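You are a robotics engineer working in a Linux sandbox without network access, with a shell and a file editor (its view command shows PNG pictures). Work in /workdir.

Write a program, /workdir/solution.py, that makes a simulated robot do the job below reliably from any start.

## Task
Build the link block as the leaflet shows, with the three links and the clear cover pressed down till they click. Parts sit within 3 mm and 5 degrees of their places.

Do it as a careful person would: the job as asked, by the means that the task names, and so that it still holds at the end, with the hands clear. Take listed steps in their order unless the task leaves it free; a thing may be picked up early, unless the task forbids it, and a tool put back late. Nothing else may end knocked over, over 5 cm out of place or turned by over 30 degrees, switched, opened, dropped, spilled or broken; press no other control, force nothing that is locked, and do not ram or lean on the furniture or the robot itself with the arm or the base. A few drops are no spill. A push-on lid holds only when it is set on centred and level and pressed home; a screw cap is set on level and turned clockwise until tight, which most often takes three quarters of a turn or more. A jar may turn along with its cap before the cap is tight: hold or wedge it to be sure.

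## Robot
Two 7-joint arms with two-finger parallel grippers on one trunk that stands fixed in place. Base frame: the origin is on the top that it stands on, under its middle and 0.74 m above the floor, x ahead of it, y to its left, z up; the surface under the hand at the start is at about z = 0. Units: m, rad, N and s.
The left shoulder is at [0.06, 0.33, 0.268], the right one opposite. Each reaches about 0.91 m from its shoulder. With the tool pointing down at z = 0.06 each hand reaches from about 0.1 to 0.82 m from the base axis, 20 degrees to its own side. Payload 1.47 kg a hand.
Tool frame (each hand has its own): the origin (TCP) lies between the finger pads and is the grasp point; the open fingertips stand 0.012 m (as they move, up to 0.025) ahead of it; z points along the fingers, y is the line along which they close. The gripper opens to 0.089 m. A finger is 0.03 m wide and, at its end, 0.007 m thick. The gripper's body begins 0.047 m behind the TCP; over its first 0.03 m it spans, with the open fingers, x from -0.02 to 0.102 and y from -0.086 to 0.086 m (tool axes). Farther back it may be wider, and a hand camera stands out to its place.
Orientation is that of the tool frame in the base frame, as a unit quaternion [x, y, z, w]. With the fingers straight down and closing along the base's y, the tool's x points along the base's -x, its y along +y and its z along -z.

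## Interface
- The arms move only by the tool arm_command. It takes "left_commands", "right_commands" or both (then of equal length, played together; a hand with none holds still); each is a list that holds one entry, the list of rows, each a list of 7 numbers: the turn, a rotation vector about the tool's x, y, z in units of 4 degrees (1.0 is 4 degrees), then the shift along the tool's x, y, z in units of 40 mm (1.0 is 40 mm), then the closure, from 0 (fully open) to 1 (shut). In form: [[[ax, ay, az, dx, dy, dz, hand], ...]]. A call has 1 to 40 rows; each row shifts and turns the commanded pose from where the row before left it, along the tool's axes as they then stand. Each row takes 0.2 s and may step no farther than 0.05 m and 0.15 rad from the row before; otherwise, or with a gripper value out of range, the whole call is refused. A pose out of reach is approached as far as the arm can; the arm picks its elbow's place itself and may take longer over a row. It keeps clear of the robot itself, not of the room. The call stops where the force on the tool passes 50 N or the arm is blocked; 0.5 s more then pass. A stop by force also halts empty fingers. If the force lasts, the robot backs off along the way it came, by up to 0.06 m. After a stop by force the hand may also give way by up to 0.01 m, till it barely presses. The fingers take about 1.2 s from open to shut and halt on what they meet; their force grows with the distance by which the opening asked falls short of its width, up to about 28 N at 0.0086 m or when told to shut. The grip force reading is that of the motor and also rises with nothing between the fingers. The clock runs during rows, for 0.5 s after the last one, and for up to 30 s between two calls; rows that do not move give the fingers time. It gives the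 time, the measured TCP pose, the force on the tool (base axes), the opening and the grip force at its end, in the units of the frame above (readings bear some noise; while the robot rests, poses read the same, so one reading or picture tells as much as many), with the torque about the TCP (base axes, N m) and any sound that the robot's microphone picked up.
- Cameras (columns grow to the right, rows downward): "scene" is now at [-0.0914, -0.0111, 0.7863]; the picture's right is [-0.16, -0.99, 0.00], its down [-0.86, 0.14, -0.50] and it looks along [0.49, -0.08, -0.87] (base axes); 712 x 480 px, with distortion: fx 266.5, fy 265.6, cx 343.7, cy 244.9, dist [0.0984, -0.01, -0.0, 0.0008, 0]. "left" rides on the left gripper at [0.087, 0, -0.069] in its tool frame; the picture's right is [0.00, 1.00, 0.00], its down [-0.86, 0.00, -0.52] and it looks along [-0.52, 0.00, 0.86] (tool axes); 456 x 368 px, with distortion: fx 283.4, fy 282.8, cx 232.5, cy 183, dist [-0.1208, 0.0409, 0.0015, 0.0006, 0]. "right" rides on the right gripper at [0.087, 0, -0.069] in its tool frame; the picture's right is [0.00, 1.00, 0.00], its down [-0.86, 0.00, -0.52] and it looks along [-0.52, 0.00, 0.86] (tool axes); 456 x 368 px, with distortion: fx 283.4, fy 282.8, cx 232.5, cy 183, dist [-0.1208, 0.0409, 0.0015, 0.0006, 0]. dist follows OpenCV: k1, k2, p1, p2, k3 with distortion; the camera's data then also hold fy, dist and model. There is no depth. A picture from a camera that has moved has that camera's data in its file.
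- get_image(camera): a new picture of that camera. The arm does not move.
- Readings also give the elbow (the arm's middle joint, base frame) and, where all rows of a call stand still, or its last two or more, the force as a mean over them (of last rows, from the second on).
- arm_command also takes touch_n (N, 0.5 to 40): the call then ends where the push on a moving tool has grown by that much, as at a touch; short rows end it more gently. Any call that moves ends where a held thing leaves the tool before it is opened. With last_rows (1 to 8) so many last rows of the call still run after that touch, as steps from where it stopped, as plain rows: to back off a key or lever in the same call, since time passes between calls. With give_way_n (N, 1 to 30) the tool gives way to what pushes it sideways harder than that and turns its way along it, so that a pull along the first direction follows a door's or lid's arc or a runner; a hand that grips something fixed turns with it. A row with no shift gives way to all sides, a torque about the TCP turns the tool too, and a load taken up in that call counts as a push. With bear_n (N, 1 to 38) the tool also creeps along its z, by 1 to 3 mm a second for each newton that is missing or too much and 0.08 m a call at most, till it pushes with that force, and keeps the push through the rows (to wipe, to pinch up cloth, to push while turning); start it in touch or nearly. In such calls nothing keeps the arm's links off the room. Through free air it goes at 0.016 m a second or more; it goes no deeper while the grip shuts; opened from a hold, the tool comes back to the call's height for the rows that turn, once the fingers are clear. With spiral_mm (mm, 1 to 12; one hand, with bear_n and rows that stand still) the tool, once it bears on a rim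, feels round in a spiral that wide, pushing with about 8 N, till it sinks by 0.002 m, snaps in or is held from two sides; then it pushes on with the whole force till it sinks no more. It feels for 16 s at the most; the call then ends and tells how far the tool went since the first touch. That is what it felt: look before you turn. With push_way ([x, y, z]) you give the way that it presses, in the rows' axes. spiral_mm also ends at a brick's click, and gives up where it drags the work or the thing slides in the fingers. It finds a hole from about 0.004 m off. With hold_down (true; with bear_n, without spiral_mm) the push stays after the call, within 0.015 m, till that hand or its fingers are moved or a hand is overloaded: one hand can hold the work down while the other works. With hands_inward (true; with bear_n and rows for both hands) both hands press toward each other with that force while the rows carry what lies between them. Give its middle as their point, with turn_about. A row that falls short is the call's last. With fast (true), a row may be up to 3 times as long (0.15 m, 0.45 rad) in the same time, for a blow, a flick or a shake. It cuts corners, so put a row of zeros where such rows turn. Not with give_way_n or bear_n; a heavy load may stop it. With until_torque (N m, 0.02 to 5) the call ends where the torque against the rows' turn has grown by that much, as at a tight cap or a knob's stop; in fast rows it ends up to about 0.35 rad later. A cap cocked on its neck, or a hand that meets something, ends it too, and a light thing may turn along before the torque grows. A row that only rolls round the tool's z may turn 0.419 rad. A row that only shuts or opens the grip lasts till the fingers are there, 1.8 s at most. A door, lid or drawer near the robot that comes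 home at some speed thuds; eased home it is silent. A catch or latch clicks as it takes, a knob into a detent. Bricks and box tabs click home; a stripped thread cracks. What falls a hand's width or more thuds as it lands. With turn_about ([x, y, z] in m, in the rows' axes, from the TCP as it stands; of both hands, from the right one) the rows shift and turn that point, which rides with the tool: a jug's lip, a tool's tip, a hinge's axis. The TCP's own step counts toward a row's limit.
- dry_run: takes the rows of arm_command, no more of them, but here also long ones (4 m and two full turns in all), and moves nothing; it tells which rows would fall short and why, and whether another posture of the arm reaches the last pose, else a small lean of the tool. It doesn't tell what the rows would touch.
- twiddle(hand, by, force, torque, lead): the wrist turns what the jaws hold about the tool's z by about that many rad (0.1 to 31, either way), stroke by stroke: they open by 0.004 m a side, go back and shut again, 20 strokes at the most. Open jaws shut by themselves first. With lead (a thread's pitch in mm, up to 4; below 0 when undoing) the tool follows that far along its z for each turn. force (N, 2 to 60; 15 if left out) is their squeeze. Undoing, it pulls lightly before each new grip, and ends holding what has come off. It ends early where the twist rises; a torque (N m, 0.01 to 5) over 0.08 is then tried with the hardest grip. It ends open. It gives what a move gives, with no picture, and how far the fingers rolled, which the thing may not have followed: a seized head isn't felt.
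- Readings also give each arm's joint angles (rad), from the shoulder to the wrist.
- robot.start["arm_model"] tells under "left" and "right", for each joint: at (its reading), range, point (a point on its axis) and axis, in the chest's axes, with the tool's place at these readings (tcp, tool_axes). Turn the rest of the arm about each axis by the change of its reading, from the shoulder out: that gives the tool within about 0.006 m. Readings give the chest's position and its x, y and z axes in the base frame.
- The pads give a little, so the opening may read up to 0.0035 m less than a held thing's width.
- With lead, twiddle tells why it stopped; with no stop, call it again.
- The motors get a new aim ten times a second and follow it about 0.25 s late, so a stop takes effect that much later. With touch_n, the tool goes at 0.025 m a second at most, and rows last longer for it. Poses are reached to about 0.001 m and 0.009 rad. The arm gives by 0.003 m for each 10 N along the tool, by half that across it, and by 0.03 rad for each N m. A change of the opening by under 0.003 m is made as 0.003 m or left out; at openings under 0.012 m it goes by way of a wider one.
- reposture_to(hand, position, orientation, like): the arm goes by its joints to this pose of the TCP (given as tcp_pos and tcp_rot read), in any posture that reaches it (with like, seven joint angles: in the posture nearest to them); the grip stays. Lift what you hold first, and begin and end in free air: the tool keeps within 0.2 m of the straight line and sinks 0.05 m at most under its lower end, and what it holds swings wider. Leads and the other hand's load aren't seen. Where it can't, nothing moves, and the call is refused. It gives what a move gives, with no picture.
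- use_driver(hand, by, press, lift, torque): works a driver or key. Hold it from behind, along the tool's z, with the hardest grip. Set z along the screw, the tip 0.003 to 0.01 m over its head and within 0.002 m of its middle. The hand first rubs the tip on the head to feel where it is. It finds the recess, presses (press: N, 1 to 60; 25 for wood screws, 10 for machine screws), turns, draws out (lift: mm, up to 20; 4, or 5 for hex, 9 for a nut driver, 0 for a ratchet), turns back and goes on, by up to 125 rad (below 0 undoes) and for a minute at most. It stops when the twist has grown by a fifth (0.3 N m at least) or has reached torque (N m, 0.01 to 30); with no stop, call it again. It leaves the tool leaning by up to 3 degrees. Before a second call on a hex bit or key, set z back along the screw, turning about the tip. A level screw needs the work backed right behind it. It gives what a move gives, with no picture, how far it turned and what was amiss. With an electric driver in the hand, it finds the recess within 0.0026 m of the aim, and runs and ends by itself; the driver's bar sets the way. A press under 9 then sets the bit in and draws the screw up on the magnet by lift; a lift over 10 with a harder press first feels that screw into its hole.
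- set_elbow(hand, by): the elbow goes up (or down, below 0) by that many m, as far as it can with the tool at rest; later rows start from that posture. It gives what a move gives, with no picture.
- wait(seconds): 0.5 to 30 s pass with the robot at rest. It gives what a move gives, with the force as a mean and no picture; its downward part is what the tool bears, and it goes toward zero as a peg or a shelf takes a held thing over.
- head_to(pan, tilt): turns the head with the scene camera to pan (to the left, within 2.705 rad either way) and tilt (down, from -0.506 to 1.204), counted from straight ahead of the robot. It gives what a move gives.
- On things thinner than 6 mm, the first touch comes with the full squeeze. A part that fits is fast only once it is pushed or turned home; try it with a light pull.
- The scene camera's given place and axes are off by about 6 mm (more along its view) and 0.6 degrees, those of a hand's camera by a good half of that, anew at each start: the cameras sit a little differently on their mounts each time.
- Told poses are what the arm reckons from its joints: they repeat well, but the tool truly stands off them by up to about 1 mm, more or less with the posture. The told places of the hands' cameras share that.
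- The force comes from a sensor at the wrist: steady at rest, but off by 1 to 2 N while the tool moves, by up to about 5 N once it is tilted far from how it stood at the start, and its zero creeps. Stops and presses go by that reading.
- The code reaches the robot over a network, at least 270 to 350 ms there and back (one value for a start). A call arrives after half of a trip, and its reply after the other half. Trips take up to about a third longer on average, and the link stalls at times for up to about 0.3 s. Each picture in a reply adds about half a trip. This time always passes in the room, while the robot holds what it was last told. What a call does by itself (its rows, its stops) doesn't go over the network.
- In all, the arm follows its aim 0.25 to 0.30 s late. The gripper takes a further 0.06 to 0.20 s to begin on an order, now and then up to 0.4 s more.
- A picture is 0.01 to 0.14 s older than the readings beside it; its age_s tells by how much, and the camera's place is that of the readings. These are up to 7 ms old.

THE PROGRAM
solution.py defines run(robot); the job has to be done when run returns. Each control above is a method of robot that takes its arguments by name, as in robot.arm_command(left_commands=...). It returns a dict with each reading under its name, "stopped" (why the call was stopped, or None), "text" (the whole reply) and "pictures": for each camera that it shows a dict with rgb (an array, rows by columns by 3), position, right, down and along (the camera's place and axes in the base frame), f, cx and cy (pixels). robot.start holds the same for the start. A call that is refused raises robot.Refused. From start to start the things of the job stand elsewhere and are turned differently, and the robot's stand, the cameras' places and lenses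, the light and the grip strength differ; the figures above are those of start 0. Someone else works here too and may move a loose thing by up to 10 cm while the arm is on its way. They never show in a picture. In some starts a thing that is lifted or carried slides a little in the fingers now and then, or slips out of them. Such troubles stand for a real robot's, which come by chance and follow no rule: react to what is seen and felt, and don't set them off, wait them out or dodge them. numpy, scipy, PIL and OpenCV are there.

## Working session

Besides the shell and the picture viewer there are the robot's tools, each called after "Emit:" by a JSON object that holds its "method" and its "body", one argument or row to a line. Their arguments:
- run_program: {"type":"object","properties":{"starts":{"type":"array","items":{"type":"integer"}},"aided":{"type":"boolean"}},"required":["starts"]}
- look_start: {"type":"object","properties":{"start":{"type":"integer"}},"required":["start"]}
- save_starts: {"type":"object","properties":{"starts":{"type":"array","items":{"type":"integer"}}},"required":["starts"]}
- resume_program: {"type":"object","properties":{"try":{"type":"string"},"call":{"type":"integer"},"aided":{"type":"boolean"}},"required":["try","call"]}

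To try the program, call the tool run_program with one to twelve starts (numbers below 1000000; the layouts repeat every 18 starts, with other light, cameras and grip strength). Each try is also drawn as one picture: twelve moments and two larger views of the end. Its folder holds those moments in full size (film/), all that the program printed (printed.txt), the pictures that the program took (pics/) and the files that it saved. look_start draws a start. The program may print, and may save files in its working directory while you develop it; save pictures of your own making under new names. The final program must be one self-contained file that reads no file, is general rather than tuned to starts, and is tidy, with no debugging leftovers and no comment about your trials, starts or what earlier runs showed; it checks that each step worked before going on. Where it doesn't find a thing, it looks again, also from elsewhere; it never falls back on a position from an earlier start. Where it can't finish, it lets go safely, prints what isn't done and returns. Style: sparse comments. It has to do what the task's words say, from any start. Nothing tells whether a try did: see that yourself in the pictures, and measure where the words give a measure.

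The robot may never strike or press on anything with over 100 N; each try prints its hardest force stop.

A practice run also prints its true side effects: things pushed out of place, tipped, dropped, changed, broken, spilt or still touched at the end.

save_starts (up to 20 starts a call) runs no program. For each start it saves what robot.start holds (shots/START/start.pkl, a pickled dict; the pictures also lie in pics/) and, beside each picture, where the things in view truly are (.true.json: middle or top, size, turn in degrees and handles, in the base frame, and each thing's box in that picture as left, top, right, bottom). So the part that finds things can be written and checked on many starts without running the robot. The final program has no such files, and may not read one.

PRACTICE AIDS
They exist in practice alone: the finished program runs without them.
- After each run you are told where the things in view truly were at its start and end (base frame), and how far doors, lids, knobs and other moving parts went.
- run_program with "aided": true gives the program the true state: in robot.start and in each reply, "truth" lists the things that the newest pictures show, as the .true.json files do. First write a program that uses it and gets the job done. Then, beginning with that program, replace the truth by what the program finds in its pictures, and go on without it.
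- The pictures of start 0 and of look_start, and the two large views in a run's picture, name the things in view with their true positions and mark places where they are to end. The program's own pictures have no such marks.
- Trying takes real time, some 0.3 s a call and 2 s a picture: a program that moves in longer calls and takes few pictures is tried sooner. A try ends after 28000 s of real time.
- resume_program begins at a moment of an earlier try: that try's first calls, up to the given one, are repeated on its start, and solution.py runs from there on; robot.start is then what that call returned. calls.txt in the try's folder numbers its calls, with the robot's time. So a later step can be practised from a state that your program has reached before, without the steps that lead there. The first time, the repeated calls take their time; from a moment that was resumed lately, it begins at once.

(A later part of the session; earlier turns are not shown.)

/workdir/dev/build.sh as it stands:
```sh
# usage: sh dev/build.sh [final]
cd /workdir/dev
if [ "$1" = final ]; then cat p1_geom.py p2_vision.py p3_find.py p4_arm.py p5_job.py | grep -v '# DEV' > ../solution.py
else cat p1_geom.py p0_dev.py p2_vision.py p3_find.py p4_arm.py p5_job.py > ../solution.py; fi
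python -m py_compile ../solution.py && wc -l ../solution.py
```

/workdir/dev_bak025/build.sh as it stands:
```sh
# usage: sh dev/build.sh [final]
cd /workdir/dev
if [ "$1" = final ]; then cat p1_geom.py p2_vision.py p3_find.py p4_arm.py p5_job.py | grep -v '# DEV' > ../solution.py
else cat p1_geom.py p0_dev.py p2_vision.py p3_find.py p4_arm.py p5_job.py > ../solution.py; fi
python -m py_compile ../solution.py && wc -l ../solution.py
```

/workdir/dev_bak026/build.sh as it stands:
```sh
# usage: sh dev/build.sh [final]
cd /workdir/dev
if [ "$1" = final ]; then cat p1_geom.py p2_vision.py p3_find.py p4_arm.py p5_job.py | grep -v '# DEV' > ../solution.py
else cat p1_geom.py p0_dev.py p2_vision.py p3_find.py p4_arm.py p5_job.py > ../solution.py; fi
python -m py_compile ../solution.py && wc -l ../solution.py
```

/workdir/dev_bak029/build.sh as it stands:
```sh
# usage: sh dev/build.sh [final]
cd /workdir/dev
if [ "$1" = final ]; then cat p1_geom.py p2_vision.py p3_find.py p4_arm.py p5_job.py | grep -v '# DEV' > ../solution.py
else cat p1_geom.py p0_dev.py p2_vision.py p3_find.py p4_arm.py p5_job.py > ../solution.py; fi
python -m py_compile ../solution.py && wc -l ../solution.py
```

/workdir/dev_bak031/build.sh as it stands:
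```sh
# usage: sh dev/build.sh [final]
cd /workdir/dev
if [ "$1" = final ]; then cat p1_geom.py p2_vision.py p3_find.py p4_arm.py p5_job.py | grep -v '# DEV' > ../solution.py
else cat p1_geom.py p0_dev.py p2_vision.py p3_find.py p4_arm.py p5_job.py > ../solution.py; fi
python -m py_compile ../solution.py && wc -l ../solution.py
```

Emit:
{"method": "run_program", "body": {
  "starts": [3013,3058,3016,3045,3081,3104]
}}

```text
start 3013: the program ran to its end; ended at 769 s after 334 calls; force stops 0; side effects: none; picture: runs/040_start3013/film.png
truly, at the start (base frame, m): link block base middle [0.35, -0.004, 0.014], turned 20.0 degrees; large fork terminal middle [0.219, 0.174, 0.025], turned 137.0 degrees; large fork terminal middle [0.262, 0.25, 0.029], turned 21.0 degrees; large fork terminal middle [0.238, 0.108, 0.025], turned 178.0 degrees; large fork terminal middle [0.375, 0.108, 0.025], turned -48.0 degrees; large fork terminal middle [0.424, 0.389, 0.025], turned -57.0 degrees; large fork terminal middle [0.316, 0.175, 0.029], turned -132.0 degrees; blue barrier middle [0.286, -0.297, 0.041], turned -91.0 degrees; blue barrier middle [0.285, -0.387, 0.041], turned -91.0 degrees; copper link middle [0.386, 0.325, 0.022], turned -90.0 degrees; copper link middle [0.461, 0.147, 0.007], turned -5.0 degrees; copper link middle [0.206, 0.236, 0.007], turned 11.0 degrees; clear cover middle [0.405, -0.223, 0.062], turned -108.0 degrees; link block leaflet middle [0.619, -0.088, 0.133], turned -89.0 degrees; black parts board middle [0.33, 0.25, 0.009], turned -90.0 degrees; black parts board middle [0.337, -0.344, 0.009], turned -91.0 degrees
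truly, at the end (base frame, m): link block base middle [0.35, -0.004, 0.014], turned 20.0 degrees; large fork terminal middle [0.358, -0.025, 0.037], turned 110.0 degrees; large fork terminal middle [0.407, -0.007, 0.037], turned -70.0 degrees; large fork terminal middle [0.294, -0.001, 0.037], turned 110.0 degrees; large fork terminal middle [0.309, -0.042, 0.037], turned -70.0 degrees; large fork terminal middle [0.392, 0.034, 0.037], turned -70.0 degrees; large fork terminal middle [0.343, 0.017, 0.037], turned -70.0 degrees; blue barrier middle [0.375, 0.005, 0.049], turned -160.0 degrees; blue barrier middle [0.327, -0.013, 0.049], turned -160.0 degrees; copper link middle [0.302, -0.022, 0.066], turned -160.0 degrees; copper link middle [0.35, -0.004, 0.066], turned -160.0 degrees; copper link middle [0.399, 0.014, 0.066], turned 20.0 degrees; clear cover middle [0.35, -0.004, 0.061], turned -160.0 degrees; duster middle [0.321, -0.584, 0.017], its own corners [[0.385, -0.654, 0.001], [0.421, -0.577, 0.009], [0.23, -0.539, 0.001], [0.259, -0.676, 0.001]], 27% lying open; black parts board middle [0.337, -0.344, 0.009], turned -91.0 degrees; black parts board middle [0.328, 0.249, 0.009], turned -90.0 degrees
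The link block is built.

start 3058: the program ran to its end; ended at 873 s after 375 calls; force stops 0; side effects: none; picture: runs/040_start3058/film.png
truly, at the start (base frame, m): link block base middle [0.183, -0.108, 0.014], turned -165.0 degrees; large fork terminal middle [0.232, 0.295, 0.025], turned 89.0 degrees; large fork terminal middle [0.343, 0.192, 0.025], turned -145.0 degrees; large fork terminal middle [0.121, 0.036, 0.025], turned -83.0 degrees; large fork terminal middle [0.268, 0.292, 0.025], turned 136.0 degrees; large fork terminal middle [0.17, 0.006, 0.025], turned 12.0 degrees; large fork terminal middle [0.343, 0.28, 0.025], turned 148.0 degrees; blue barrier middle [0.19, -0.345, 0.041], turned -90.0 degrees; blue barrier middle [0.19, -0.435, 0.041], turned -90.0 degrees; copper link middle [0.224, -0.004, 0.007], turned -89.0 degrees; copper link middle [0.107, 0.164, 0.007], turned -9.0 degrees; copper link middle [0.286, 0.074, 0.022], turned -90.0 degrees; clear cover middle [0.322, -0.44, 0.062], turned -2.0 degrees; link block leaflet middle [0.509, -0.062, 0.133], turned -93.0 degrees; black parts board middle [0.23, 0.15, 0.009], turned -90.0 degrees; black parts board middle [0.242, -0.391, 0.009], turned -90.0 degrees
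truly, at the end (base frame, m): link block base middle [0.183, -0.108, 0.014], turned -165.0 degrees; large fork terminal middle [0.127, -0.1, 0.037], turned 104.0 degrees; large fork terminal middle [0.138, -0.142, 0.037], turned -76.0 degrees; large fork terminal middle [0.228, -0.074, 0.037], turned -75.0 degrees; large fork terminal middle [0.178, -0.087, 0.037], turned -76.0 degrees; large fork terminal middle [0.239, -0.116, 0.037], turned -75.0 degrees; large fork terminal middle [0.189, -0.129, 0.037], turned 104.0 degrees; blue barrier middle [0.208, -0.101, 0.049], turned 15.0 degrees; blue barrier middle [0.159, -0.114, 0.049], turned 15.0 degrees; copper link middle [0.183, -0.108, 0.066], turned -166.0 degrees; copper link middle [0.133, -0.121, 0.066], turned 14.0 degrees; copper link middle [0.233, -0.095, 0.066], turned 15.0 degrees; clear cover middle [0.183, -0.108, 0.061], turned -165.0 degrees; duster middle [0.221, -0.684, 0.017], its own corners [[0.285, -0.754, 0.001], [0.321, -0.677, 0.009], [0.131, -0.639, 0.001], [0.16, -0.776, 0.001]], 27% lying open; black parts board middle [0.242, -0.392, 0.009], turned -90.0 degrees; door lever middle [0.672, 0.662, 0.281], turned to -0.0 degrees (shut 0.0, open 40.0)
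truly, parts that move: door lever turns from 0 (shut) to 40 (open) degrees: -0 at the start, -0 to -0 on the way, -0 at the end
cover: the fingers did not close right on the cover
The link block is built.

start 3016: the program ran to its end; ended at 1193 s after 476 calls; force stops 0; side effects: none; picture: runs/040_start3016/film.png
truly, at the start (base frame, m): link block base middle [0.347, 0.018, 0.014], turned -49.0 degrees; large fork terminal middle [0.437, 0.159, 0.025], turned 2.0 degrees; large fork terminal middle [0.218, 0.263, 0.025], turned 36.0 degrees; large fork terminal middle [0.219, 0.373, 0.025], turned 168.0 degrees; large fork terminal middle [0.316, 0.3, 0.029], turned 109.0 degrees; large fork terminal middle [0.316, 0.225, 0.029], turned -132.0 degrees; blue barrier middle [0.315, -0.213, 0.041], turned -101.0 degrees; blue barrier middle [0.298, -0.302, 0.041], turned -101.0 degrees; copper link middle [0.418, 0.452, 0.007], turned 88.0 degrees; copper link middle [0.254, 0.166, 0.018], turned -95.0 degrees; copper link middle [0.386, 0.225, 0.022], turned -90.0 degrees; clear cover middle [0.442, -0.314, 0.062], turned 143.0 degrees; link block leaflet middle [0.612, 0.024, 0.133], turned -87.0 degrees; black parts board middle [0.33, 0.3, 0.009], turned -90.0 degrees; black parts board middle [0.357, -0.268, 0.009], turned -101.0 degrees
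truly, at the end (base frame, m): link block base middle [0.347, 0.018, 0.014], turned -49.0 degrees; large fork terminal middle [0.397, -0.007, 0.037], turned -139.0 degrees; large fork terminal middle [0.363, 0.033, 0.037], turned 41.0 degrees; large fork terminal middle [0.33, 0.004, 0.037], turned 41.0 degrees; large fork terminal middle [0.296, 0.043, 0.037], turned -139.0 degrees; large fork terminal middle [0.364, -0.036, 0.037], turned 41.0 degrees; large fork terminal middle [0.329, 0.072, 0.037], turned -139.0 degrees; blue barrier middle [0.33, 0.038, 0.049], turned 131.0 degrees; blue barrier middle [0.364, -0.001, 0.049], turned 131.0 degrees; copper link middle [0.381, -0.021, 0.066], turned -49.0 degrees; copper link middle [0.347, 0.018, 0.066], turned -49.0 degrees; copper link middle [0.312, 0.057, 0.066], turned -49.0 degrees; clear cover middle [0.347, 0.018, 0.061], turned -49.0 degrees; duster middle [0.321, -0.533, 0.016], its own corners [[0.385, -0.603, 0.001], [0.421, -0.527, 0.009], [0.233, -0.489, 0.001], [0.26, -0.626, 0.001]], 28% lying open; black parts board middle [0.328, 0.3, 0.009], turned -90.0 degrees; black parts board middle [0.357, -0.269, 0.009], turned -101.0 degrees
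terminal: the left hand did not get where it should: stopped in row 1 (left hand): the held thing left the tool; the commanded pose is now the measured one
cover: the right hand did not get where it should: stopped in row 18 (right hand): the held thing left the tool; the commanded pose is now the measured one
The link block is built.

start 3045: the program ran to its end; ended at 966 s after 416 calls; force stops 0; side effects: none; picture: runs/040_start3045/film.png
truly, at the start (base frame, m): link block base middle [0.253, -0.088, 0.014], turned -113.0 degrees; large fork terminal middle [0.212, 0.275, 0.029], turned 20.0 degrees; large fork terminal middle [0.161, 0.06, 0.025], turned 54.0 degrees; large fork terminal middle [0.344, 0.344, 0.025], turned -157.0 degrees; large fork terminal middle [0.167, 0.292, 0.025], turned -89.0 degrees; large fork terminal middle [0.395, 0.338, 0.025], turned 45.0 degrees; large fork terminal middle [0.266, 0.125, 0.029], turned -132.0 degrees; blue barrier middle [0.228, -0.324, 0.041], turned -90.0 degrees; blue barrier middle [0.228, -0.414, 0.041], turned -90.0 degrees; copper link middle [0.147, 0.236, 0.007], turned -178.0 degrees; copper link middle [0.336, 0.201, 0.022], turned -90.0 degrees; copper link middle [0.336, 0.126, 0.022], turned -90.0 degrees; clear cover middle [0.448, -0.299, 0.054], turned 115.0 degrees; link block leaflet middle [0.559, -0.031, 0.133], turned -91.0 degrees; black parts board middle [0.28, 0.2, 0.009], turned -90.0 degrees; black parts board middle [0.28, -0.37, 0.009], turned -90.0 degrees
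truly, at the end (base frame, m): link block base middle [0.253, -0.088, 0.014], turned -113.0 degrees; large fork terminal middle [0.233, -0.079, 0.037], turned -23.0 degrees; large fork terminal middle [0.294, -0.049, 0.037], turned 157.0 degrees; large fork terminal middle [0.212, -0.127, 0.037], turned 156.0 degrees; large fork terminal middle [0.253, -0.031, 0.037], turned -23.0 degrees; blue barrier middle [0.243, -0.112, 0.049], turned -113.0 degrees; blue barrier middle [0.264, -0.064, 0.049], turned -113.0 degrees; copper link middle [0.232, -0.136, 0.066], turned 67.0 degrees; copper link middle [0.274, -0.04, 0.066], turned -113.0 degrees; copper link middle [0.253, -0.088, 0.066], turned -113.0 degrees; clear cover middle [0.253, -0.088, 0.061], turned -113.0 degrees; duster middle [0.271, -0.634, 0.017], its own corners [[0.335, -0.704, 0.001], [0.371, -0.627, 0.009], [0.179, -0.589, 0.001], [0.209, -0.726, 0.001]], 28% lying open; black parts board middle [0.28, -0.37, 0.009], turned -90.0 degrees; door lever middle [0.722, 0.711, 0.281], turned to -0.0 degrees (shut 0.0, open 40.0)
truly, parts that move: door lever turns from 0 (shut) to 40 (open) degrees: -0 at the start, -0 to -0 on the way, -0 at the end
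link: the left hand did not get where it should: stopped in row 1 (left hand): the held thing left the tool; the commanded pose is now the measured one
cover: the right hand did not get where it should: stopped in row 1 (right hand): the held thing left the tool; the commanded pose is now the measured one
The link block is built.

start 3081: the program ran to its end; ended at 797 s after 363 calls; force stops 0; side effects: none; picture: runs/040_start3081/film.png
truly, at the start (base frame, m): link block base middle [0.253, -0.088, 0.014], turned -113.0 degrees; large fork terminal middle [0.212, 0.275, 0.029], turned 20.0 degrees; large fork terminal middle [0.161, 0.06, 0.025], turned 54.0 degrees; large fork terminal middle [0.344, 0.344, 0.025], turned -157.0 degrees; large fork terminal middle [0.167, 0.292, 0.025], turned -88.0 degrees; large fork terminal middle [0.395, 0.338, 0.025], turned 45.0 degrees; large fork terminal middle [0.266, 0.125, 0.029], turned -132.0 degrees; blue barrier middle [0.228, -0.324, 0.041], turned -90.0 degrees; blue barrier middle [0.228, -0.414, 0.041], turned -90.0 degrees; copper link middle [0.147, 0.236, 0.007], turned -178.0 degrees; copper link middle [0.336, 0.201, 0.022], turned -90.0 degrees; copper link middle [0.336, 0.126, 0.022], turned -90.0 degrees; clear cover middle [0.448, -0.299, 0.054], turned 115.0 degrees; link block leaflet middle [0.559, -0.031, 0.133], turned -91.0 degrees; black parts board middle [0.28, 0.2, 0.009], turned -90.0 degrees; black parts board middle [0.28, -0.37, 0.009], turned -90.0 degrees
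truly, at the end (base frame, m): link block base middle [0.253, -0.088, 0.014], turned -113.0 degrees; large fork terminal middle [0.233, -0.08, 0.037], turned -24.0 degrees; large fork terminal middle [0.294, -0.049, 0.037], turned 157.0 degrees; large fork terminal middle [0.213, -0.127, 0.037], turned 156.0 degrees; large fork terminal middle [0.253, -0.032, 0.037], turned -23.0 degrees; blue barrier middle [0.244, -0.111, 0.049], turned -113.0 degrees; blue barrier middle [0.264, -0.065, 0.049], turned -113.0 degrees; copper link middle [0.233, -0.136, 0.066], turned 66.0 degrees; copper link middle [0.274, -0.04, 0.066], turned -113.0 degrees; copper link middle [0.253, -0.088, 0.066], turned -113.0 degrees; clear cover middle [0.253, -0.088, 0.061], turned -113.0 degrees; duster middle [0.272, -0.633, 0.016], its own corners [[0.335, -0.703, 0.001], [0.371, -0.627, 0.009], [0.183, -0.589, 0.001], [0.21, -0.726, 0.001]], 28% lying open; black parts board middle [0.279, -0.37, 0.009], turned -90.0 degrees; door lever middle [0.722, 0.712, 0.281], turned to -0.0 degrees (shut 0.0, open 40.0)
truly, parts that move: door lever turns from 0 (shut) to 40 (open) degrees: -0 at the start, -0 to -0 on the way, -0 at the end
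The link block is built.

start 3104: the program ran to its end; ended at 682 s after 317 calls; force stops 0; side effects: none; picture: runs/040_start3104/film.png
truly, at the start (base frame, m): link block base middle [0.298, -0.149, 0.014], turned -32.0 degrees; large fork terminal middle [0.262, 0.225, 0.029], turned 20.0 degrees; large fork terminal middle [0.262, 0.15, 0.029], turned 21.0 degrees; large fork terminal middle [0.372, 0.009, 0.025], turned -34.0 degrees; large fork terminal middle [0.316, 0.225, 0.029], turned -167.0 degrees; large fork terminal middle [0.44, 0.008, 0.025], turned -86.0 degrees; large fork terminal middle [0.441, 0.206, 0.025], turned 57.0 degrees; blue barrier middle [0.318, -0.359, 0.041], turned -93.0 degrees; blue barrier middle [0.313, -0.449, 0.041], turned -93.0 degrees; copper link middle [0.37, 0.337, 0.007], turned -116.0 degrees; copper link middle [0.462, 0.134, 0.007], turned -1.0 degrees; copper link middle [0.386, 0.075, 0.022], turned -90.0 degrees; clear cover middle [0.463, -0.472, 0.062], turned -80.0 degrees; link block leaflet middle [0.607, -0.09, 0.133], turned -95.0 degrees; black parts board middle [0.33, 0.15, 0.009], turned -90.0 degrees; black parts board middle [0.367, -0.408, 0.009], turned -93.0 degrees
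truly, at the end (base frame, m): link block base middle [0.298, -0.149, 0.014], turned -33.0 degrees; large fork terminal middle [0.33, -0.196, 0.037], turned 57.0 degrees; large fork terminal middle [0.286, -0.168, 0.037], turned 57.0 degrees; large fork terminal middle [0.354, -0.159, 0.037], turned -123.0 degrees; large fork terminal middle [0.31, -0.131, 0.037], turned -122.0 degrees; large fork terminal middle [0.243, -0.14, 0.037], turned -122.0 degrees; large fork terminal middle [0.266, -0.103, 0.037], turned 57.0 degrees; blue barrier middle [0.32, -0.164, 0.049], turned -33.0 degrees; blue barrier middle [0.276, -0.135, 0.049], turned -33.0 degrees; copper link middle [0.298, -0.149, 0.066], turned 147.0 degrees; copper link middle [0.342, -0.177, 0.066], turned -33.0 degrees; copper link middle [0.254, -0.121, 0.066], turned -33.0 degrees; clear cover middle [0.298, -0.149, 0.061], turned 147.0 degrees; duster middle [0.321, -0.684, 0.017], its own corners [[0.385, -0.753, 0.001], [0.421, -0.677, 0.009], [0.231, -0.639, 0.001], [0.26, -0.776, 0.001]], 27% lying open; black parts board middle [0.367, -0.408, 0.009], turned -94.0 degrees
The link block is built.
```

View /workdir/runs/040_start3045/film.png

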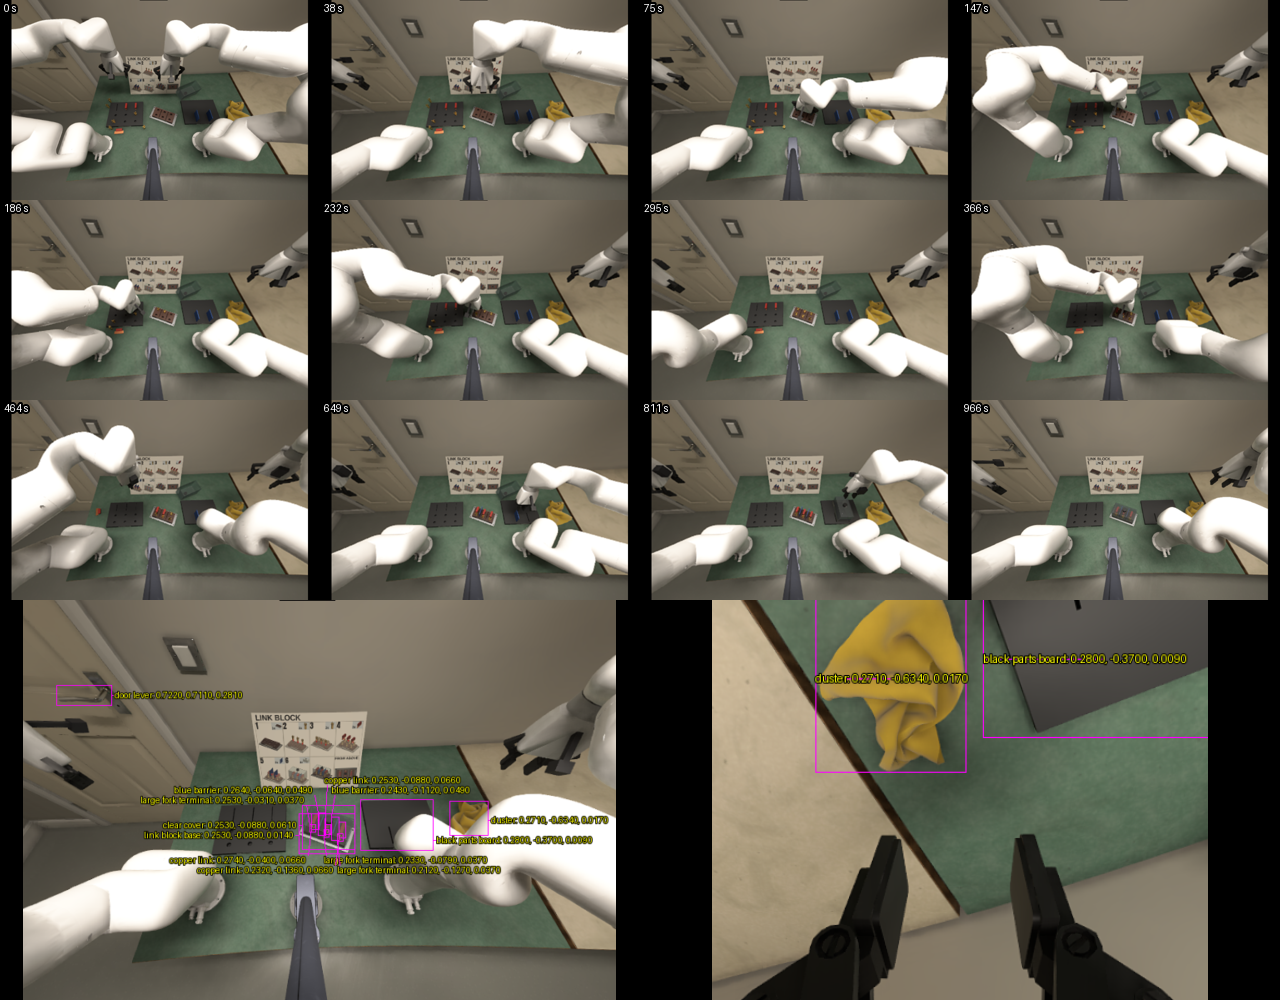

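```bash
cd /workdir; for s in 3013 3058 3016 3045 3081 3104; do echo "== $s"; grep -E "TROUBLE|corner|level|REFUSED|Traceback|again|spiral|fingertips|drag" runs/040_start$s/notes.txt | cut -c1-200; grep -cE "snap" runs/040_start$s/notes.txt; grep -E "touch" runs/040_start$s/notes.txt | awk '{printf "%s ", $3}'; echo; done
```

```text
== 3013
195/438 REFUSED [-0.32, -0.51, -0.36, 2.22, -0.18, 1.41, 0.96] [0.3, -1.37, 0.36, 3.09, 0.35, 1.41, -2.82]
196/438 REFUSED [-0.32, -0.51, -0.36, 2.22, -0.18, 1.41, 0.96] [0.24, -1.34, 0.28, 2.92, 0.28, 1.55, -2.84]
4
1.1 -0.5 12.9 12.8 1.5 -0.5 1.3 2.2 3.0 4.7 -0.4 1.5 2.4 
== 3058
260/571    corner [-0.3  4.2 -1.1] [-0.5 -1.4  4. ] -0.284
261/573    corner [ 1.3  6.  -2.2] [-0.2  0.1  0.2] -0.035
262/575    corner [ 2.2  5.9 -4.7] [-1.6 -2.3  5.5] -0.029
263/577    corner [ 2.7  5.9 -5.1] [-0.6  0.4  2.6] 0.170
264/579    corner [ 2.3  4.4 -5.2] [-0.   0.7  2.6] 0.145
265/581    corner [ 2.6  3.9 -5.3] [-0.6 -0.3  4.7] 0.184
266/583    corner [ 2.2  2.  -5.5] [-0.1  0.4  2.2] 0.218
267/585    corner [ 2.4  1.2 -5.5] [-0.3 -0.2  4.9] 0.218
268/587    corner [ 2.5 -0.5 -6. ] [-0.1  1.3  2.9] 0.162
269/589    corner [ 2.2 -2.2 -5.4] [-0.8 -0.3  3.5] 0.143
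271/594    level [  2.2  -4.  -15.8] [-1.8 -1.6  3.3] 0.068
321/720 TROUBLE the fingers did not close right on the cover 
4
-0.4 -0.5 -0.2 -0.3 -0.4 13.0 1.5 -0.5 2.3 -0.1 17.4 1.9 1.9 
== 3016
74/200 TROUBLE the left hand did not get where it should: stopped in row 1 (left hand): the held thing left the tool; the commanded pose is now the measured one 
131/364 REFUSED [-0.79, -0.54, 0.76, 2.82, 0.17, 1.24, 2.64] [0.47, -0.1, 0.14, 2.45, 0.62, 1.03, -2.21]
132/364 REFUSED [-0.79, -0.54, 0.76, 2.82, 0.17, 1.24, 2.64] [0.46, -0.21, 0.12, 2.38, 0.57, 1.19, -2.12]
133/364 REFUSED [-0.79, -0.54, 0.76, 2.82, 0.17, 1.24, 2.64] [0.46, -0.16, 0.13, 2.42, 0.59, 1.11, -2.16]
297/708    level [  0.6   0.7 -13.9] [-0.9 -7.   5.1] -0.295
382/918 TROUBLE the right hand did not get where it should: stopped in row 18 (right hand): the held thing left the tool; the commanded pose is now the measured one 
4
-0.3 -0.0 14.5 -0.5 -0.4 -0.1 1.3 1.1 -0.1 15.1 0.2 0.9 2.5 0.7 0.2 1.8 
== 3045
205/440 TROUBLE the left hand did not get where it should: stopped in row 1 (left hand): the held thing left the tool; the commanded pose is now the measured one 
362/823 TROUBLE the right hand did not get where it should: stopped in row 1 (right hand): the held thing left the tool; the commanded pose is now the measured one 
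4
-0.4 -0.5 -0.3 -0.4 -0.5 1.4 1.3 1.3 -0.4 2.9 -0.2 -0.1 1.2 2.6 2.2 
== 3081
242/518   again 3.2 (-0.2 -0.6 -3.4|-0.4 -0.5 -0.3) [-9.6 -3.5 20.3] snap
273/577    corner [-1.3  6.9 -0.1] [0.1 0.  2.3] -0.133
274/579    corner [ 0.1  7.2 -2.6] [0.9 0.  1.2] -0.084
275/581    corner [ 0.4  5.7 -5.8] [0.2 0.1 1.8] -0.051
276/583    corner [ 0.1  4.7 -6. ] [0.2 0.4 4.4] 0.058
277/584    corner [ 0.3  3.3 -6.2] [-0.   0.1  4.1] 0.070
278/586    corner [ 0.1  2.3 -6.2] [0.2 0.3 4.1] 0.072
279/588    corner [ 0.   0.7 -6.3] [0.3 0.3 4.3] 0.071
280/590    corner [ 0.3 -0.8 -7.2] [ 0.2 -0.6  1.8] -0.122
282/594    level [  0.   -1.6 -13.9] [ 0.3 -0.1  0.9] -0.066
4
-0.2 -0.7 -0.5 -0.5 -0.7 -0.6 1.3 1.1 1.0 -0.6 0.2 15.8 0.1 1.7 3.8 
== 3104
4
-0.1 -0.4 -0.5 -0.3 -0.7 -0.5 6.4 0.3 2.3 3.2 1.7 1.4 1.8 
```

```bash
cd /workdir; sh dev/build.sh final; grep -nE "note\(|DUMP|DROP|CFG|HOOK|Logged|pickle|open\(|# DEV" solution.py; python -m pyflakes solution.py 2>&1 | head; awk 'length>120' solution.py | wc -l; sed -n 1,440p solution.py
```

```text
1980 ../solution.py
python3.13: No module named pyflakes
0
"""Builds the link block: six fork terminals, three links, two barriers and the clear cover.

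The hands' cameras find each thing by fitting its shape to the pictures. Parts that lie are stood up or passed from
hand to hand. A step counts as done only when the part shows in its seat or has clicked.
"""
import collections
import contextlib
import functools
import itertools
import math

import cv2
import numpy as np
from scipy import ndimage
from scipy.spatial import ConvexHull
from scipy.spatial.transform import Rotation

MM = 0.001
UP = np.array([0.0, 0.0, 1.0])


class Trouble(Exception):
    """A step did not work."""


class NoWay(Trouble):
    """The arm has no clear way to a pose."""


# ---------------------------------------------------------------- poses

def shift(x=0.0, y=0.0, z=0.0):
    pose = np.eye(4)
    pose[:3, 3] = x, y, z
    return pose


def spin(vector):
    pose = np.eye(4)
    pose[:3, :3] = cv2.Rodrigues(np.asarray(vector, float))[0]
    return pose


def turn(axis, degrees):
    return spin(np.eye(3)["xyz".index(axis)] * math.radians(degrees))


def flat(x, y, z, degrees):
    return shift(x, y, z) @ turn("z", degrees)


def pointing_down(position, yaw=0.0, lean=0.0):
    """Tool pose; the camera faces along yaw, and lean swings the fingers that way too."""
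    return flat(*position, yaw) @ turn("y", 180 - lean)


def raised(pose, height):
    return shift(z=height) @ pose


def backed(pose, distance):
    return pose @ shift(z=-distance)


def inverse(pose):
    out = np.eye(4)
    out[:3, :3] = pose[:3, :3].T
    out[:3, 3] = -pose[:3, :3].T @ pose[:3, 3]
    return out


def apply(pose, points):
    return np.asarray(points) @ pose[:3, :3].T + pose[:3, 3]


def rotvec(pose):
    return Rotation.from_matrix(pose[..., :3, :3]).as_rotvec()


def heading(vector):
    return math.degrees(math.atan2(vector[1], vector[0]))


def wrap(angle, period=360.0):
    return (angle + period / 2) % period - period / 2


def angle_between(a, b):
    return math.degrees(math.acos(np.clip(np.dot(a, b), -1, 1)))


def gap(a, b):
    """Distance (m) and angle (degrees) between two poses."""
    return np.linalg.norm(a[:3, 3] - b[:3, 3]), math.degrees(np.linalg.norm(rotvec(inverse(a) @ b)))


def unit(vectors):
    return vectors / np.maximum(np.linalg.norm(vectors, axis=-1, keepdims=True), 1e-12)


def moved_planes(pose, planes):
    return planes @ inverse(pose)


# ---------------------------------------------------------------- shapes

class Solid:
    """A convex body, given by its corners in mm."""

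    def __init__(self, corners, colour=None):
        self.corners = np.array(corners, float) * MM
        self.colour = colour
        hull = ConvexHull(self.corners)
        self.planes = hull.equations[np.unique(hull.equations.round(6) + 0.0, axis=0, return_index=True)[1]]
        self.edges = []
        for i, others in enumerate(hull.neighbors):
            for j in others[others > i]:
                normals = hull.equations[[i, j], :3]
                if normals[0] @ normals[1] < 0.9999:
                    ends = sorted(set(hull.simplices[i]) & set(hull.simplices[j]))
                    self.edges.append((*self.corners[ends], *normals))


def box(x, y, z, colour=None):
    spans = [span if isinstance(span, tuple) else (-span, span) for span in (x, y, z)]
    return Solid(list(itertools.product(*spans)), colour)


def ring(x, y, z, radius, count=24):
    angles = np.arange(count) * 2 * math.pi / count
    return [(x + radius * math.cos(a), y + radius * math.sin(a), z) for a in angles]


def rectangle(x, y, z, half_x, half_y):
    return [(x + i * half_x, y + j * half_y, z) for i, j in ((-1, -1), (1, -1), (1, 1), (-1, 1))]


# ---------------------------------------------------------------- the things

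class Kind:
    """What one sort of thing looks like: convex solids, and marks drawn on upward faces."""

    def __init__(self, name, solids, step, marks=(), clear=False):
        self.name, self.solids, self.clear = name, solids, clear
        self.corners = np.vstack([solid.corners for solid in solids])
        self.low, self.high = self.corners.min(0), self.corners.max(0)
        self.middle = (self.low + self.high) / 2
        self.radius = np.linalg.norm(self.high - self.middle)
        self.block = box(*zip(self.low / MM, self.high / MM)).planes
        plain = all(len(solid.planes) == 6 for solid in solids)
        self.blocks = [solid.planes for solid in solids] if plain else [self.block]
        spans = [np.linspace(a, b, math.ceil((b - a) / 0.022) + 1) for a, b in zip(self.low, self.high)]
        self.filling = np.array([(*point, 0.002) for point in itertools.product(*spans)])
        edges = [edge for solid in solids for edge in solid.edges]
        for mark in marks:
            mark = np.array(mark) * MM
            edges += [(a, b, UP, -UP) for a, b in zip(mark, np.roll(mark, 1, 0))]
        samples = []
        for a, b, first, second in edges:
            count = max(1, round(np.linalg.norm(b - a) / MM / step))
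            samples += [(a + (b - a) * (i + 0.5) / count, unit(b - a), first, second) for i in range(count)]
        self.points, self.tangents, self.first, self.second = np.array(samples).transpose(1, 0, 2)
        self.sharp = (self.first * self.second).sum(1) < 0.85


def prong(side):
    outline = ((1.6, 36), (8.2, 36), (8.2, 50), (6.3, 50), (1.6, 45.3))
    return Solid([(x, side * y, z) for x in (-6, 6) for y, z in outline], "gold")


def cylinder(radius, bottom, top, colour):
    return Solid(ring(0, 0, bottom, radius) + ring(0, 0, top, radius), colour)


HOLES = [(x, y) for y in (22, -22) for x in (-52, 0, 52)]
TERMINAL = Kind("terminal", [cylinder(7, 0.4, 34, "gold"), box(7, 8.2, (34, 36), "gold"), prong(1), prong(-1)], 1.8)
LINK = Kind("link", [box(1.5, 31, (0, 20), "copper"), box(6.8, 21.8, (18.2, 35.8), "red")], 1.6)
BARRIER = Kind("barrier", [box(2, 34, (0, 74), "blue")], 1.4)
KNOB = Kind("knob", [cylinder(13.3, 91.5, 104.3, "dark")], 4, clear=True)
COVER = Kind("cover", [box(83.1, 43.1, (0, 84)), *KNOB.solids], 4, clear=True)
OPENINGS = [ring(x, y, 28, 7.87, 12) for x, y in HOLES] + [rectangle(x, 0, 28, 2.25, 34.6) for x in (-26, 26)]
BASE = Kind("base", [box(97.4, 51.6, (0, 8.5), "silver"), box(80, 40, (8.5, 28), "brown")], 4, OPENINGS)
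BOARD = Kind("board", [box(130, 100, (0, 18), "dark")], 8)
LEAFLET = Kind("leaflet", [Solid(rectangle(0, 0, 0, 210, 97) + rectangle(0, 0, 265, 210, 2), "white")], 12)
PILLAR = Kind("pillar", [Solid(ring(0, 0, 0, 64, 12) + ring(0, 0, 260, 60, 12), "white")], 50)


def assembly(fitted):
    """The base and the parts in it as one kind of thing."""
    solids = [Solid(apply(step.pose, solid.corners) / MM, solid.colour)
              for step in fitted for solid in step.kind.solids]
    return Kind("base", BASE.solids + solids, 4, OPENINGS)


class Thing:
    def __init__(self, kind, pose, doubtful=True):
        self.kind, self.pose, self.doubtful = kind, pose, doubtful
        self.views = {}

    @property
    def middle(self):
        return apply(self.pose, self.kind.middle)

    @property
    def block(self):
        return moved_planes(self.pose, self.kind.block)

    @property
    def blocks(self):
        return [moved_planes(self.pose, planes) for planes in self.kind.blocks]

    def bodies(self, colour=None):
        """The planes of its opaque solids, or of those of one colour."""
        return [moved_planes(self.pose, solid.planes) for solid in self.kind.solids
                if solid.colour and colour in (None, solid.colour)]


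def hidden(eye, points, bodies, margin):
    """Which points lie behind or inside convex bodies that are grown by the margin."""
    out = np.zeros(len(points), bool)
    for planes in bodies:
        distance = planes[:, :3] @ eye + planes[:, 3] - margin
        rate = (points - eye) @ planes[:, :3].T
        at = -distance / np.where(abs(rate) < 1e-12, 1e-12, rate)
        out |= np.where(rate < 0, at, 0).max(1) < np.where(rate < 0, 1, at).min(1).clip(max=1)
    return out


# ---------------------------------------------------------------- pictures

def finger_solids(width):
    half, tip = width / 2 / MM, fingertip(width) / MM
    solids = []
    for side in (-1, 1):
        pad = [(x, half + y, tip - z) for x in (-15, 15) for y in (0, 7) for z in (0, 42)]
        back = [(x, half + y, tip - z) for x in (-8, 8) for y in (7, 12.5) for z in (7, 42)]
        lever = [(x, y, z) for x in (-18, 18)
                 for y, z in ((half + 1, tip - 42), (half + 19, tip - 36), (46 + 0.9 * half, tip - 72), (62, -75),
                              (6, -50))]
        solids += [Solid(np.array(corners) * (1, side, 1)) for corners in (pad, back, lever)]
    return solids


def sample(image, pixels):
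    pixels = pixels.astype(np.float32)
    return cv2.remap(image, pixels[..., 0], pixels[..., 1], cv2.INTER_LINEAR)


def ramp(value, zero, one):
    return np.clip((value - zero) / (one - zero), 0, 1)


def tints_of(rgb):
    """Each pixel's red and blue over its green, and its brightness, as logarithms."""
    level = np.log(rgb + 8)
    return np.dstack([level[..., 0] - level[..., 1], level[..., 2] - level[..., 1], level.max(2)])


def mat_tint(tints, near=None):
    """The green mat's tint in a picture: near the one given, or else near that of the greenest pixels."""
    lit = tints[(tints[..., 2] > 4) & (tints[..., 1] < 0.05)]
    if near is None:
        near = mat_tint(tints, np.median(lit[lit[:, 0] <= np.percentile(lit[:, 0], 8)], 0))
    mat = lit[np.linalg.norm(lit[:, :2] - near[:2], axis=1) < 0.08]
    return np.median(mat, 0) if mat.size > 0.03 * tints.size else near


def colour_maps(tints):
    """How much each pixel looks like each colour, from its tint over that of the mat."""
    red, blue, light = np.ascontiguousarray(tints.transpose(2, 0, 1))
    warmth = red + 0.45 * blue
    white = ramp(np.hypot(red - 0.21, blue - 0.08), 0.2, 0.12) * ramp(light, 0, 0.25)
    glare = white * ramp(light, 0.3, 0.5)
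    return {
        "gold": np.maximum(ramp(blue, -0.03, -0.18) * ramp(red, 0.08, 0.16) * ramp(warmth, 0.48, 0.36), 0.5 * glare),
        "red": ramp(red, 0.5, 0.66) * ramp(blue, -0.18, -0.08),
        "copper": np.maximum(ramp(warmth, 0.22, 0.38) * ramp(blue, 0.02, -0.08), 0.8 * glare),
        "blue": ramp(blue, 0.24, 0.36),
        "brown": ramp(red, 0.22, 0.29) * ramp(red, 0.72, 0.6) * ramp(blue, -0.15, -0.05),
        "dark": ramp(np.hypot(red - 0.17, blue - 0.15), 0.13, 0.08) * ramp(light, 0.15, -0.05),
        "black": ramp(light, -0.3, -1.2),
        "white": white}


# The colours against which a part's colour stands out.
UNLIKE = {"gold": ("brown", "silver", "red", "blue"), "copper": ("brown", "silver", "blue"),
          "red": ("brown", "silver", "gold", "copper", "blue"), "blue": ("brown", "silver", "gold", "copper", "red"),
          "black": ("brown", "silver", "gold", "copper", "red", "blue", "white")}


class View:
    """One picture of a hand's camera."""

    def __init__(self, picture, arm):
        self.arm, self.tool = arm, arm.pose
        self.told = shift(*picture["position"])
        self.told[:3, :3] = Rotation.from_matrix(
            np.array([picture[axis] for axis in ("right", "down", "along")]).T).as_matrix()
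        self.focal = np.array([picture["f"], picture.get("fy", picture["f"])])
        self.centre = np.array([picture["cx"], picture["cy"]])
        self.distortion = [*picture.get("dist", ()), 0, 0, 0, 0, 0][:5]
        self.rgb = cv2.GaussianBlur(np.asarray(picture["rgb"], np.float32), (0, 0), 0.6)
        tints = tints_of(self.rgb)
        if arm.mat is None:
            arm.mat = mat_tint(tints)
        self.colours = colour_maps(tints - mat_tint(tints, arm.mat))
        yellow = (self.colours["gold"] > 0.6).astype(np.uint8)
        blobs = ndimage.label(yellow)[0]
        wide = cv2.distanceTransform(yellow, cv2.DIST_L2, 3) > 0.017 * self.focal[0] / self.told[2, 3]
        self.cloth = np.isin(blobs, blobs[wide])
        self.colours["gold"][ndimage.binary_dilation(self.cloth, iterations=2)] = 0
        self.size = np.array(self.rgb.shape[1::-1])
        self.hand = finger_solids(arm.width)
        self.fingers = [moved_planes(arm.pose, solid.planes) for solid in self.hand]
        if gap(arm.pose, arm.other.pose)[0] < 0.35:
            self.fingers += [moved_planes(arm.other.pose, solid.planes) for solid in finger_solids(arm.other.width)]

    @property
    def pose(self):
        return self.told @ self.arm.camera_fix

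    def project(self, points):
        local = apply(inverse(self.pose), points)
        depth = np.maximum(local[..., 2], 1e-6)
        x, y = local[..., 0] / depth, local[..., 1] / depth
        k1, k2, p1, p2, k3 = self.distortion
        r2 = np.minimum(x * x + y * y, 2.0)
        scale = 1 + r2 * (k1 + r2 * (k2 + r2 * k3))
        bent = np.stack([x * scale + 2 * p1 * x * y + p2 * (r2 + 2 * x * x),
                         y * scale + p1 * (r2 + 2 * y * y) + 2 * p2 * x * y], -1)
        return np.where(r2[..., None] < 2, bent * self.focal + self.centre, -999.0)

    def inside(self, pixels, border=0):
        return ((pixels > border) & (pixels < self.size - 1 - border)).all(-1)

    def sight(self, things, colour):
        """For each pixel, how far below a height of 1 m the colour shows clear of the fingers and the things."""
        depths = np.where(self.cloth, 0, 2).astype(np.float32)
        shapes = [(0, self.tool, solid) for solid in self.hand]
        unlike = UNLIKE.get(colour, ())
        for thing in things:
            shapes += [(1 - apply(thing.pose, solid.corners)[:, 2].max() if solid.colour in unlike else 0,
                        thing.pose, solid) for solid in thing.kind.solids if solid.colour]
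        for depth, pose, solid in sorted(shapes, key=lambda shape: -shape[0]):
            ends = np.array([edge[:2] for edge in solid.edges])
            pixels = self.project(apply(pose, np.linspace(ends[:, 0], ends[:, 1], 24).reshape(-1, 3)))
            pixels = pixels[pixels[:, 0] > -999]
            if len(pixels) > 2:
                cv2.fillConvexPoly(depths, cv2.convexHull(pixels.round().astype(np.int32)), float(depth))
        return cv2.erode(depths, np.ones((5, 5)))

    def edges(self, thing, bodies, reach):
        """Points on the thing's visible edges, their pixel rates, and the picture's edges across each."""
        kind, eye = thing.kind, self.pose[:3, 3]
        sight = unit(apply(inverse(thing.pose), eye) - kind.points)
        first, second = (kind.first * sight).sum(1), (kind.second * sight).sum(1)
        facing = np.minimum(first, second) > 0.12
        if kind.clear:
            facing |= (np.maximum(first, second) < -0.12) & (kind.points[:, 2] < 0.09)
        use = np.flatnonzero((first * second < 0) | kind.sharp & facing)
        points = apply(thing.pose, kind.points[use])
        pixels = self.project(points)
        keep = self.inside(pixels, reach + 2)
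        keep[keep] = ~(hidden(eye, points[keep], thing.bodies(), -0.2 * MM)
                       | hidden(eye, points[keep], bodies, MM) | hidden(eye, points[keep], self.fingers, 1.5 * MM))
        points, pixels, use = points[keep], pixels[keep], use[keep]
        steps = np.arange(-reach - 1, reach + 1.1, 0.5)
        if not len(points):
            return points, points, *np.zeros((2, 0, len(steps) - 4))
        rates = (self.project(points[:, None] + 1e-5 * np.eye(3)) - pixels[:, None]) / 1e-5
        along = unit(np.einsum("nij,ni->nj", rates, kind.tangents[use] @ thing.pose[:3, :3].T))
        across = along[:, ::-1] * (1, -1)
        rays = pixels[:, None] + steps[:, None] * across[:, None]
        profile = sum(sample(self.rgb, rays + side * along[:, None]) for side in (-1.2, 0, 1.2)) / 3
        slope = np.linalg.norm(profile[:, 2:] - profile[:, :-2], axis=2)
        before, middle, after = slope[:, :-2], slope[:, 1:-1], slope[:, 2:]
        peak = (middle > before) & (middle >= after)
        offsets = steps[2:-2] + 0.25 * (before - after) / np.where(peak, before + after - 2 * middle, np.inf)
        faint = (1.5 + 0.012 * profile[:, 2:-2].mean(2)) * (1 if kind.clear else 2.5)
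        share = middle / (middle.max(1, keepdims=True) + 1e-6)
        strength = peak * middle ** 2 / (middle ** 2 + faint ** 2) * np.sqrt(share)
        return points, np.einsum("nij,nj->ni", rates, across), offsets, strength


def bodies_near(thing, things, colour=None):
    return [planes for other in things if other is not thing
            and np.linalg.norm(other.middle - thing.middle) < other.kind.radius + thing.kind.radius + 0.1
            for planes in other.bodies(colour)]


def support(thing, views, others=(), both_ways=False):
    """The share of the thing's edge points that meet an edge in the pictures;
    with both_ways, the lesser share of those that fix it along its x and along its y."""
    bodies = bodies_near(thing, others)
    found = [view.edges(thing, bodies, 2)[1:] for view in views]
    rates, offsets, strength = (np.vstack(column) for column in zip(*found))
    hits = (strength * np.exp(-0.5 * (offsets / 0.8) ** 2)).max(1, initial=0)
    weights = (unit(rates) @ thing.pose[:3, :2]) ** 2 if both_ways else np.ones((len(hits), 1))
    return (hits @ weights / (weights.sum(0) + 1)).min()


def refine(things, views, spread, reaches=(4, 2, 1.5), others=(), axes=np.eye(3), lens=None):
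    """Fits things to the pictures' edges. Spread (mm, degrees) tells how far each may move along and about the axes;
    lens tells the same for the views' camera."""
    spreads = np.array([spread] * len(things) + [lens or [0] * 6], float) * np.repeat([MM, math.pi / 180], 3)
    free = np.flatnonzero(spreads)
    stiffness = np.diag(spreads.ravel()[free] ** -2.0)
    total = np.zeros(len(free))
    for reach in reaches:
        rows, offsets, strengths = [], [], []
        for index, thing in enumerate(things):
            bodies = bodies_near(thing, [*things, *others])
            for view in views:
                points, rates, offset, strength = view.edges(thing, bodies, math.ceil(reach + 1))
                row = np.zeros((len(points), *spreads.shape))
                row[:, index] = np.hstack([rates @ axes, np.cross(points - thing.middle, rates) @ axes])
                camera, eye = view.pose[:3, :3], view.pose[:3, 3]
                row[:, -1] = -np.hstack([rates @ camera, np.cross(points - eye, rates) @ camera])
                rows.append(row.reshape(len(points), spreads.size)[:, free])
                offsets.append(offset)
                strengths.append(strength)
        rows, offsets, strengths = np.vstack(rows), np.vstack(offsets), np.vstack(strengths)
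        step = np.zeros(len(free))
        for width in np.geomspace(0.7, 0.35, 10) * reach:
            weights = strengths * np.exp(-0.5 * ((offsets - (rows @ step)[:, None]) / width) ** 2)
            weights /= weights.sum(1, keepdims=True) + 0.15
            normal = rows.T @ (rows * weights.sum(1)[:, None]) / 4 + stiffness
            step = np.linalg.solve(normal, rows.T @ (weights * offsets).sum(1) / 4 - stiffness @ total)
        total += step
        steps = np.zeros(spreads.shape)
        steps.flat[free] = step
        for thing, move in zip(things, steps):
            middle = thing.middle
            thing.pose = shift(*middle + axes @ move[:3]) @ spin(axes @ move[3:]) @ shift(*-middle) @ thing.pose
        if lens:
            views[0].arm.camera_fix = views[0].arm.camera_fix @ shift(*steps[-1, :3]) @ spin(steps[-1, 3:])


# ---------------------------------------------------------------- finding things
```

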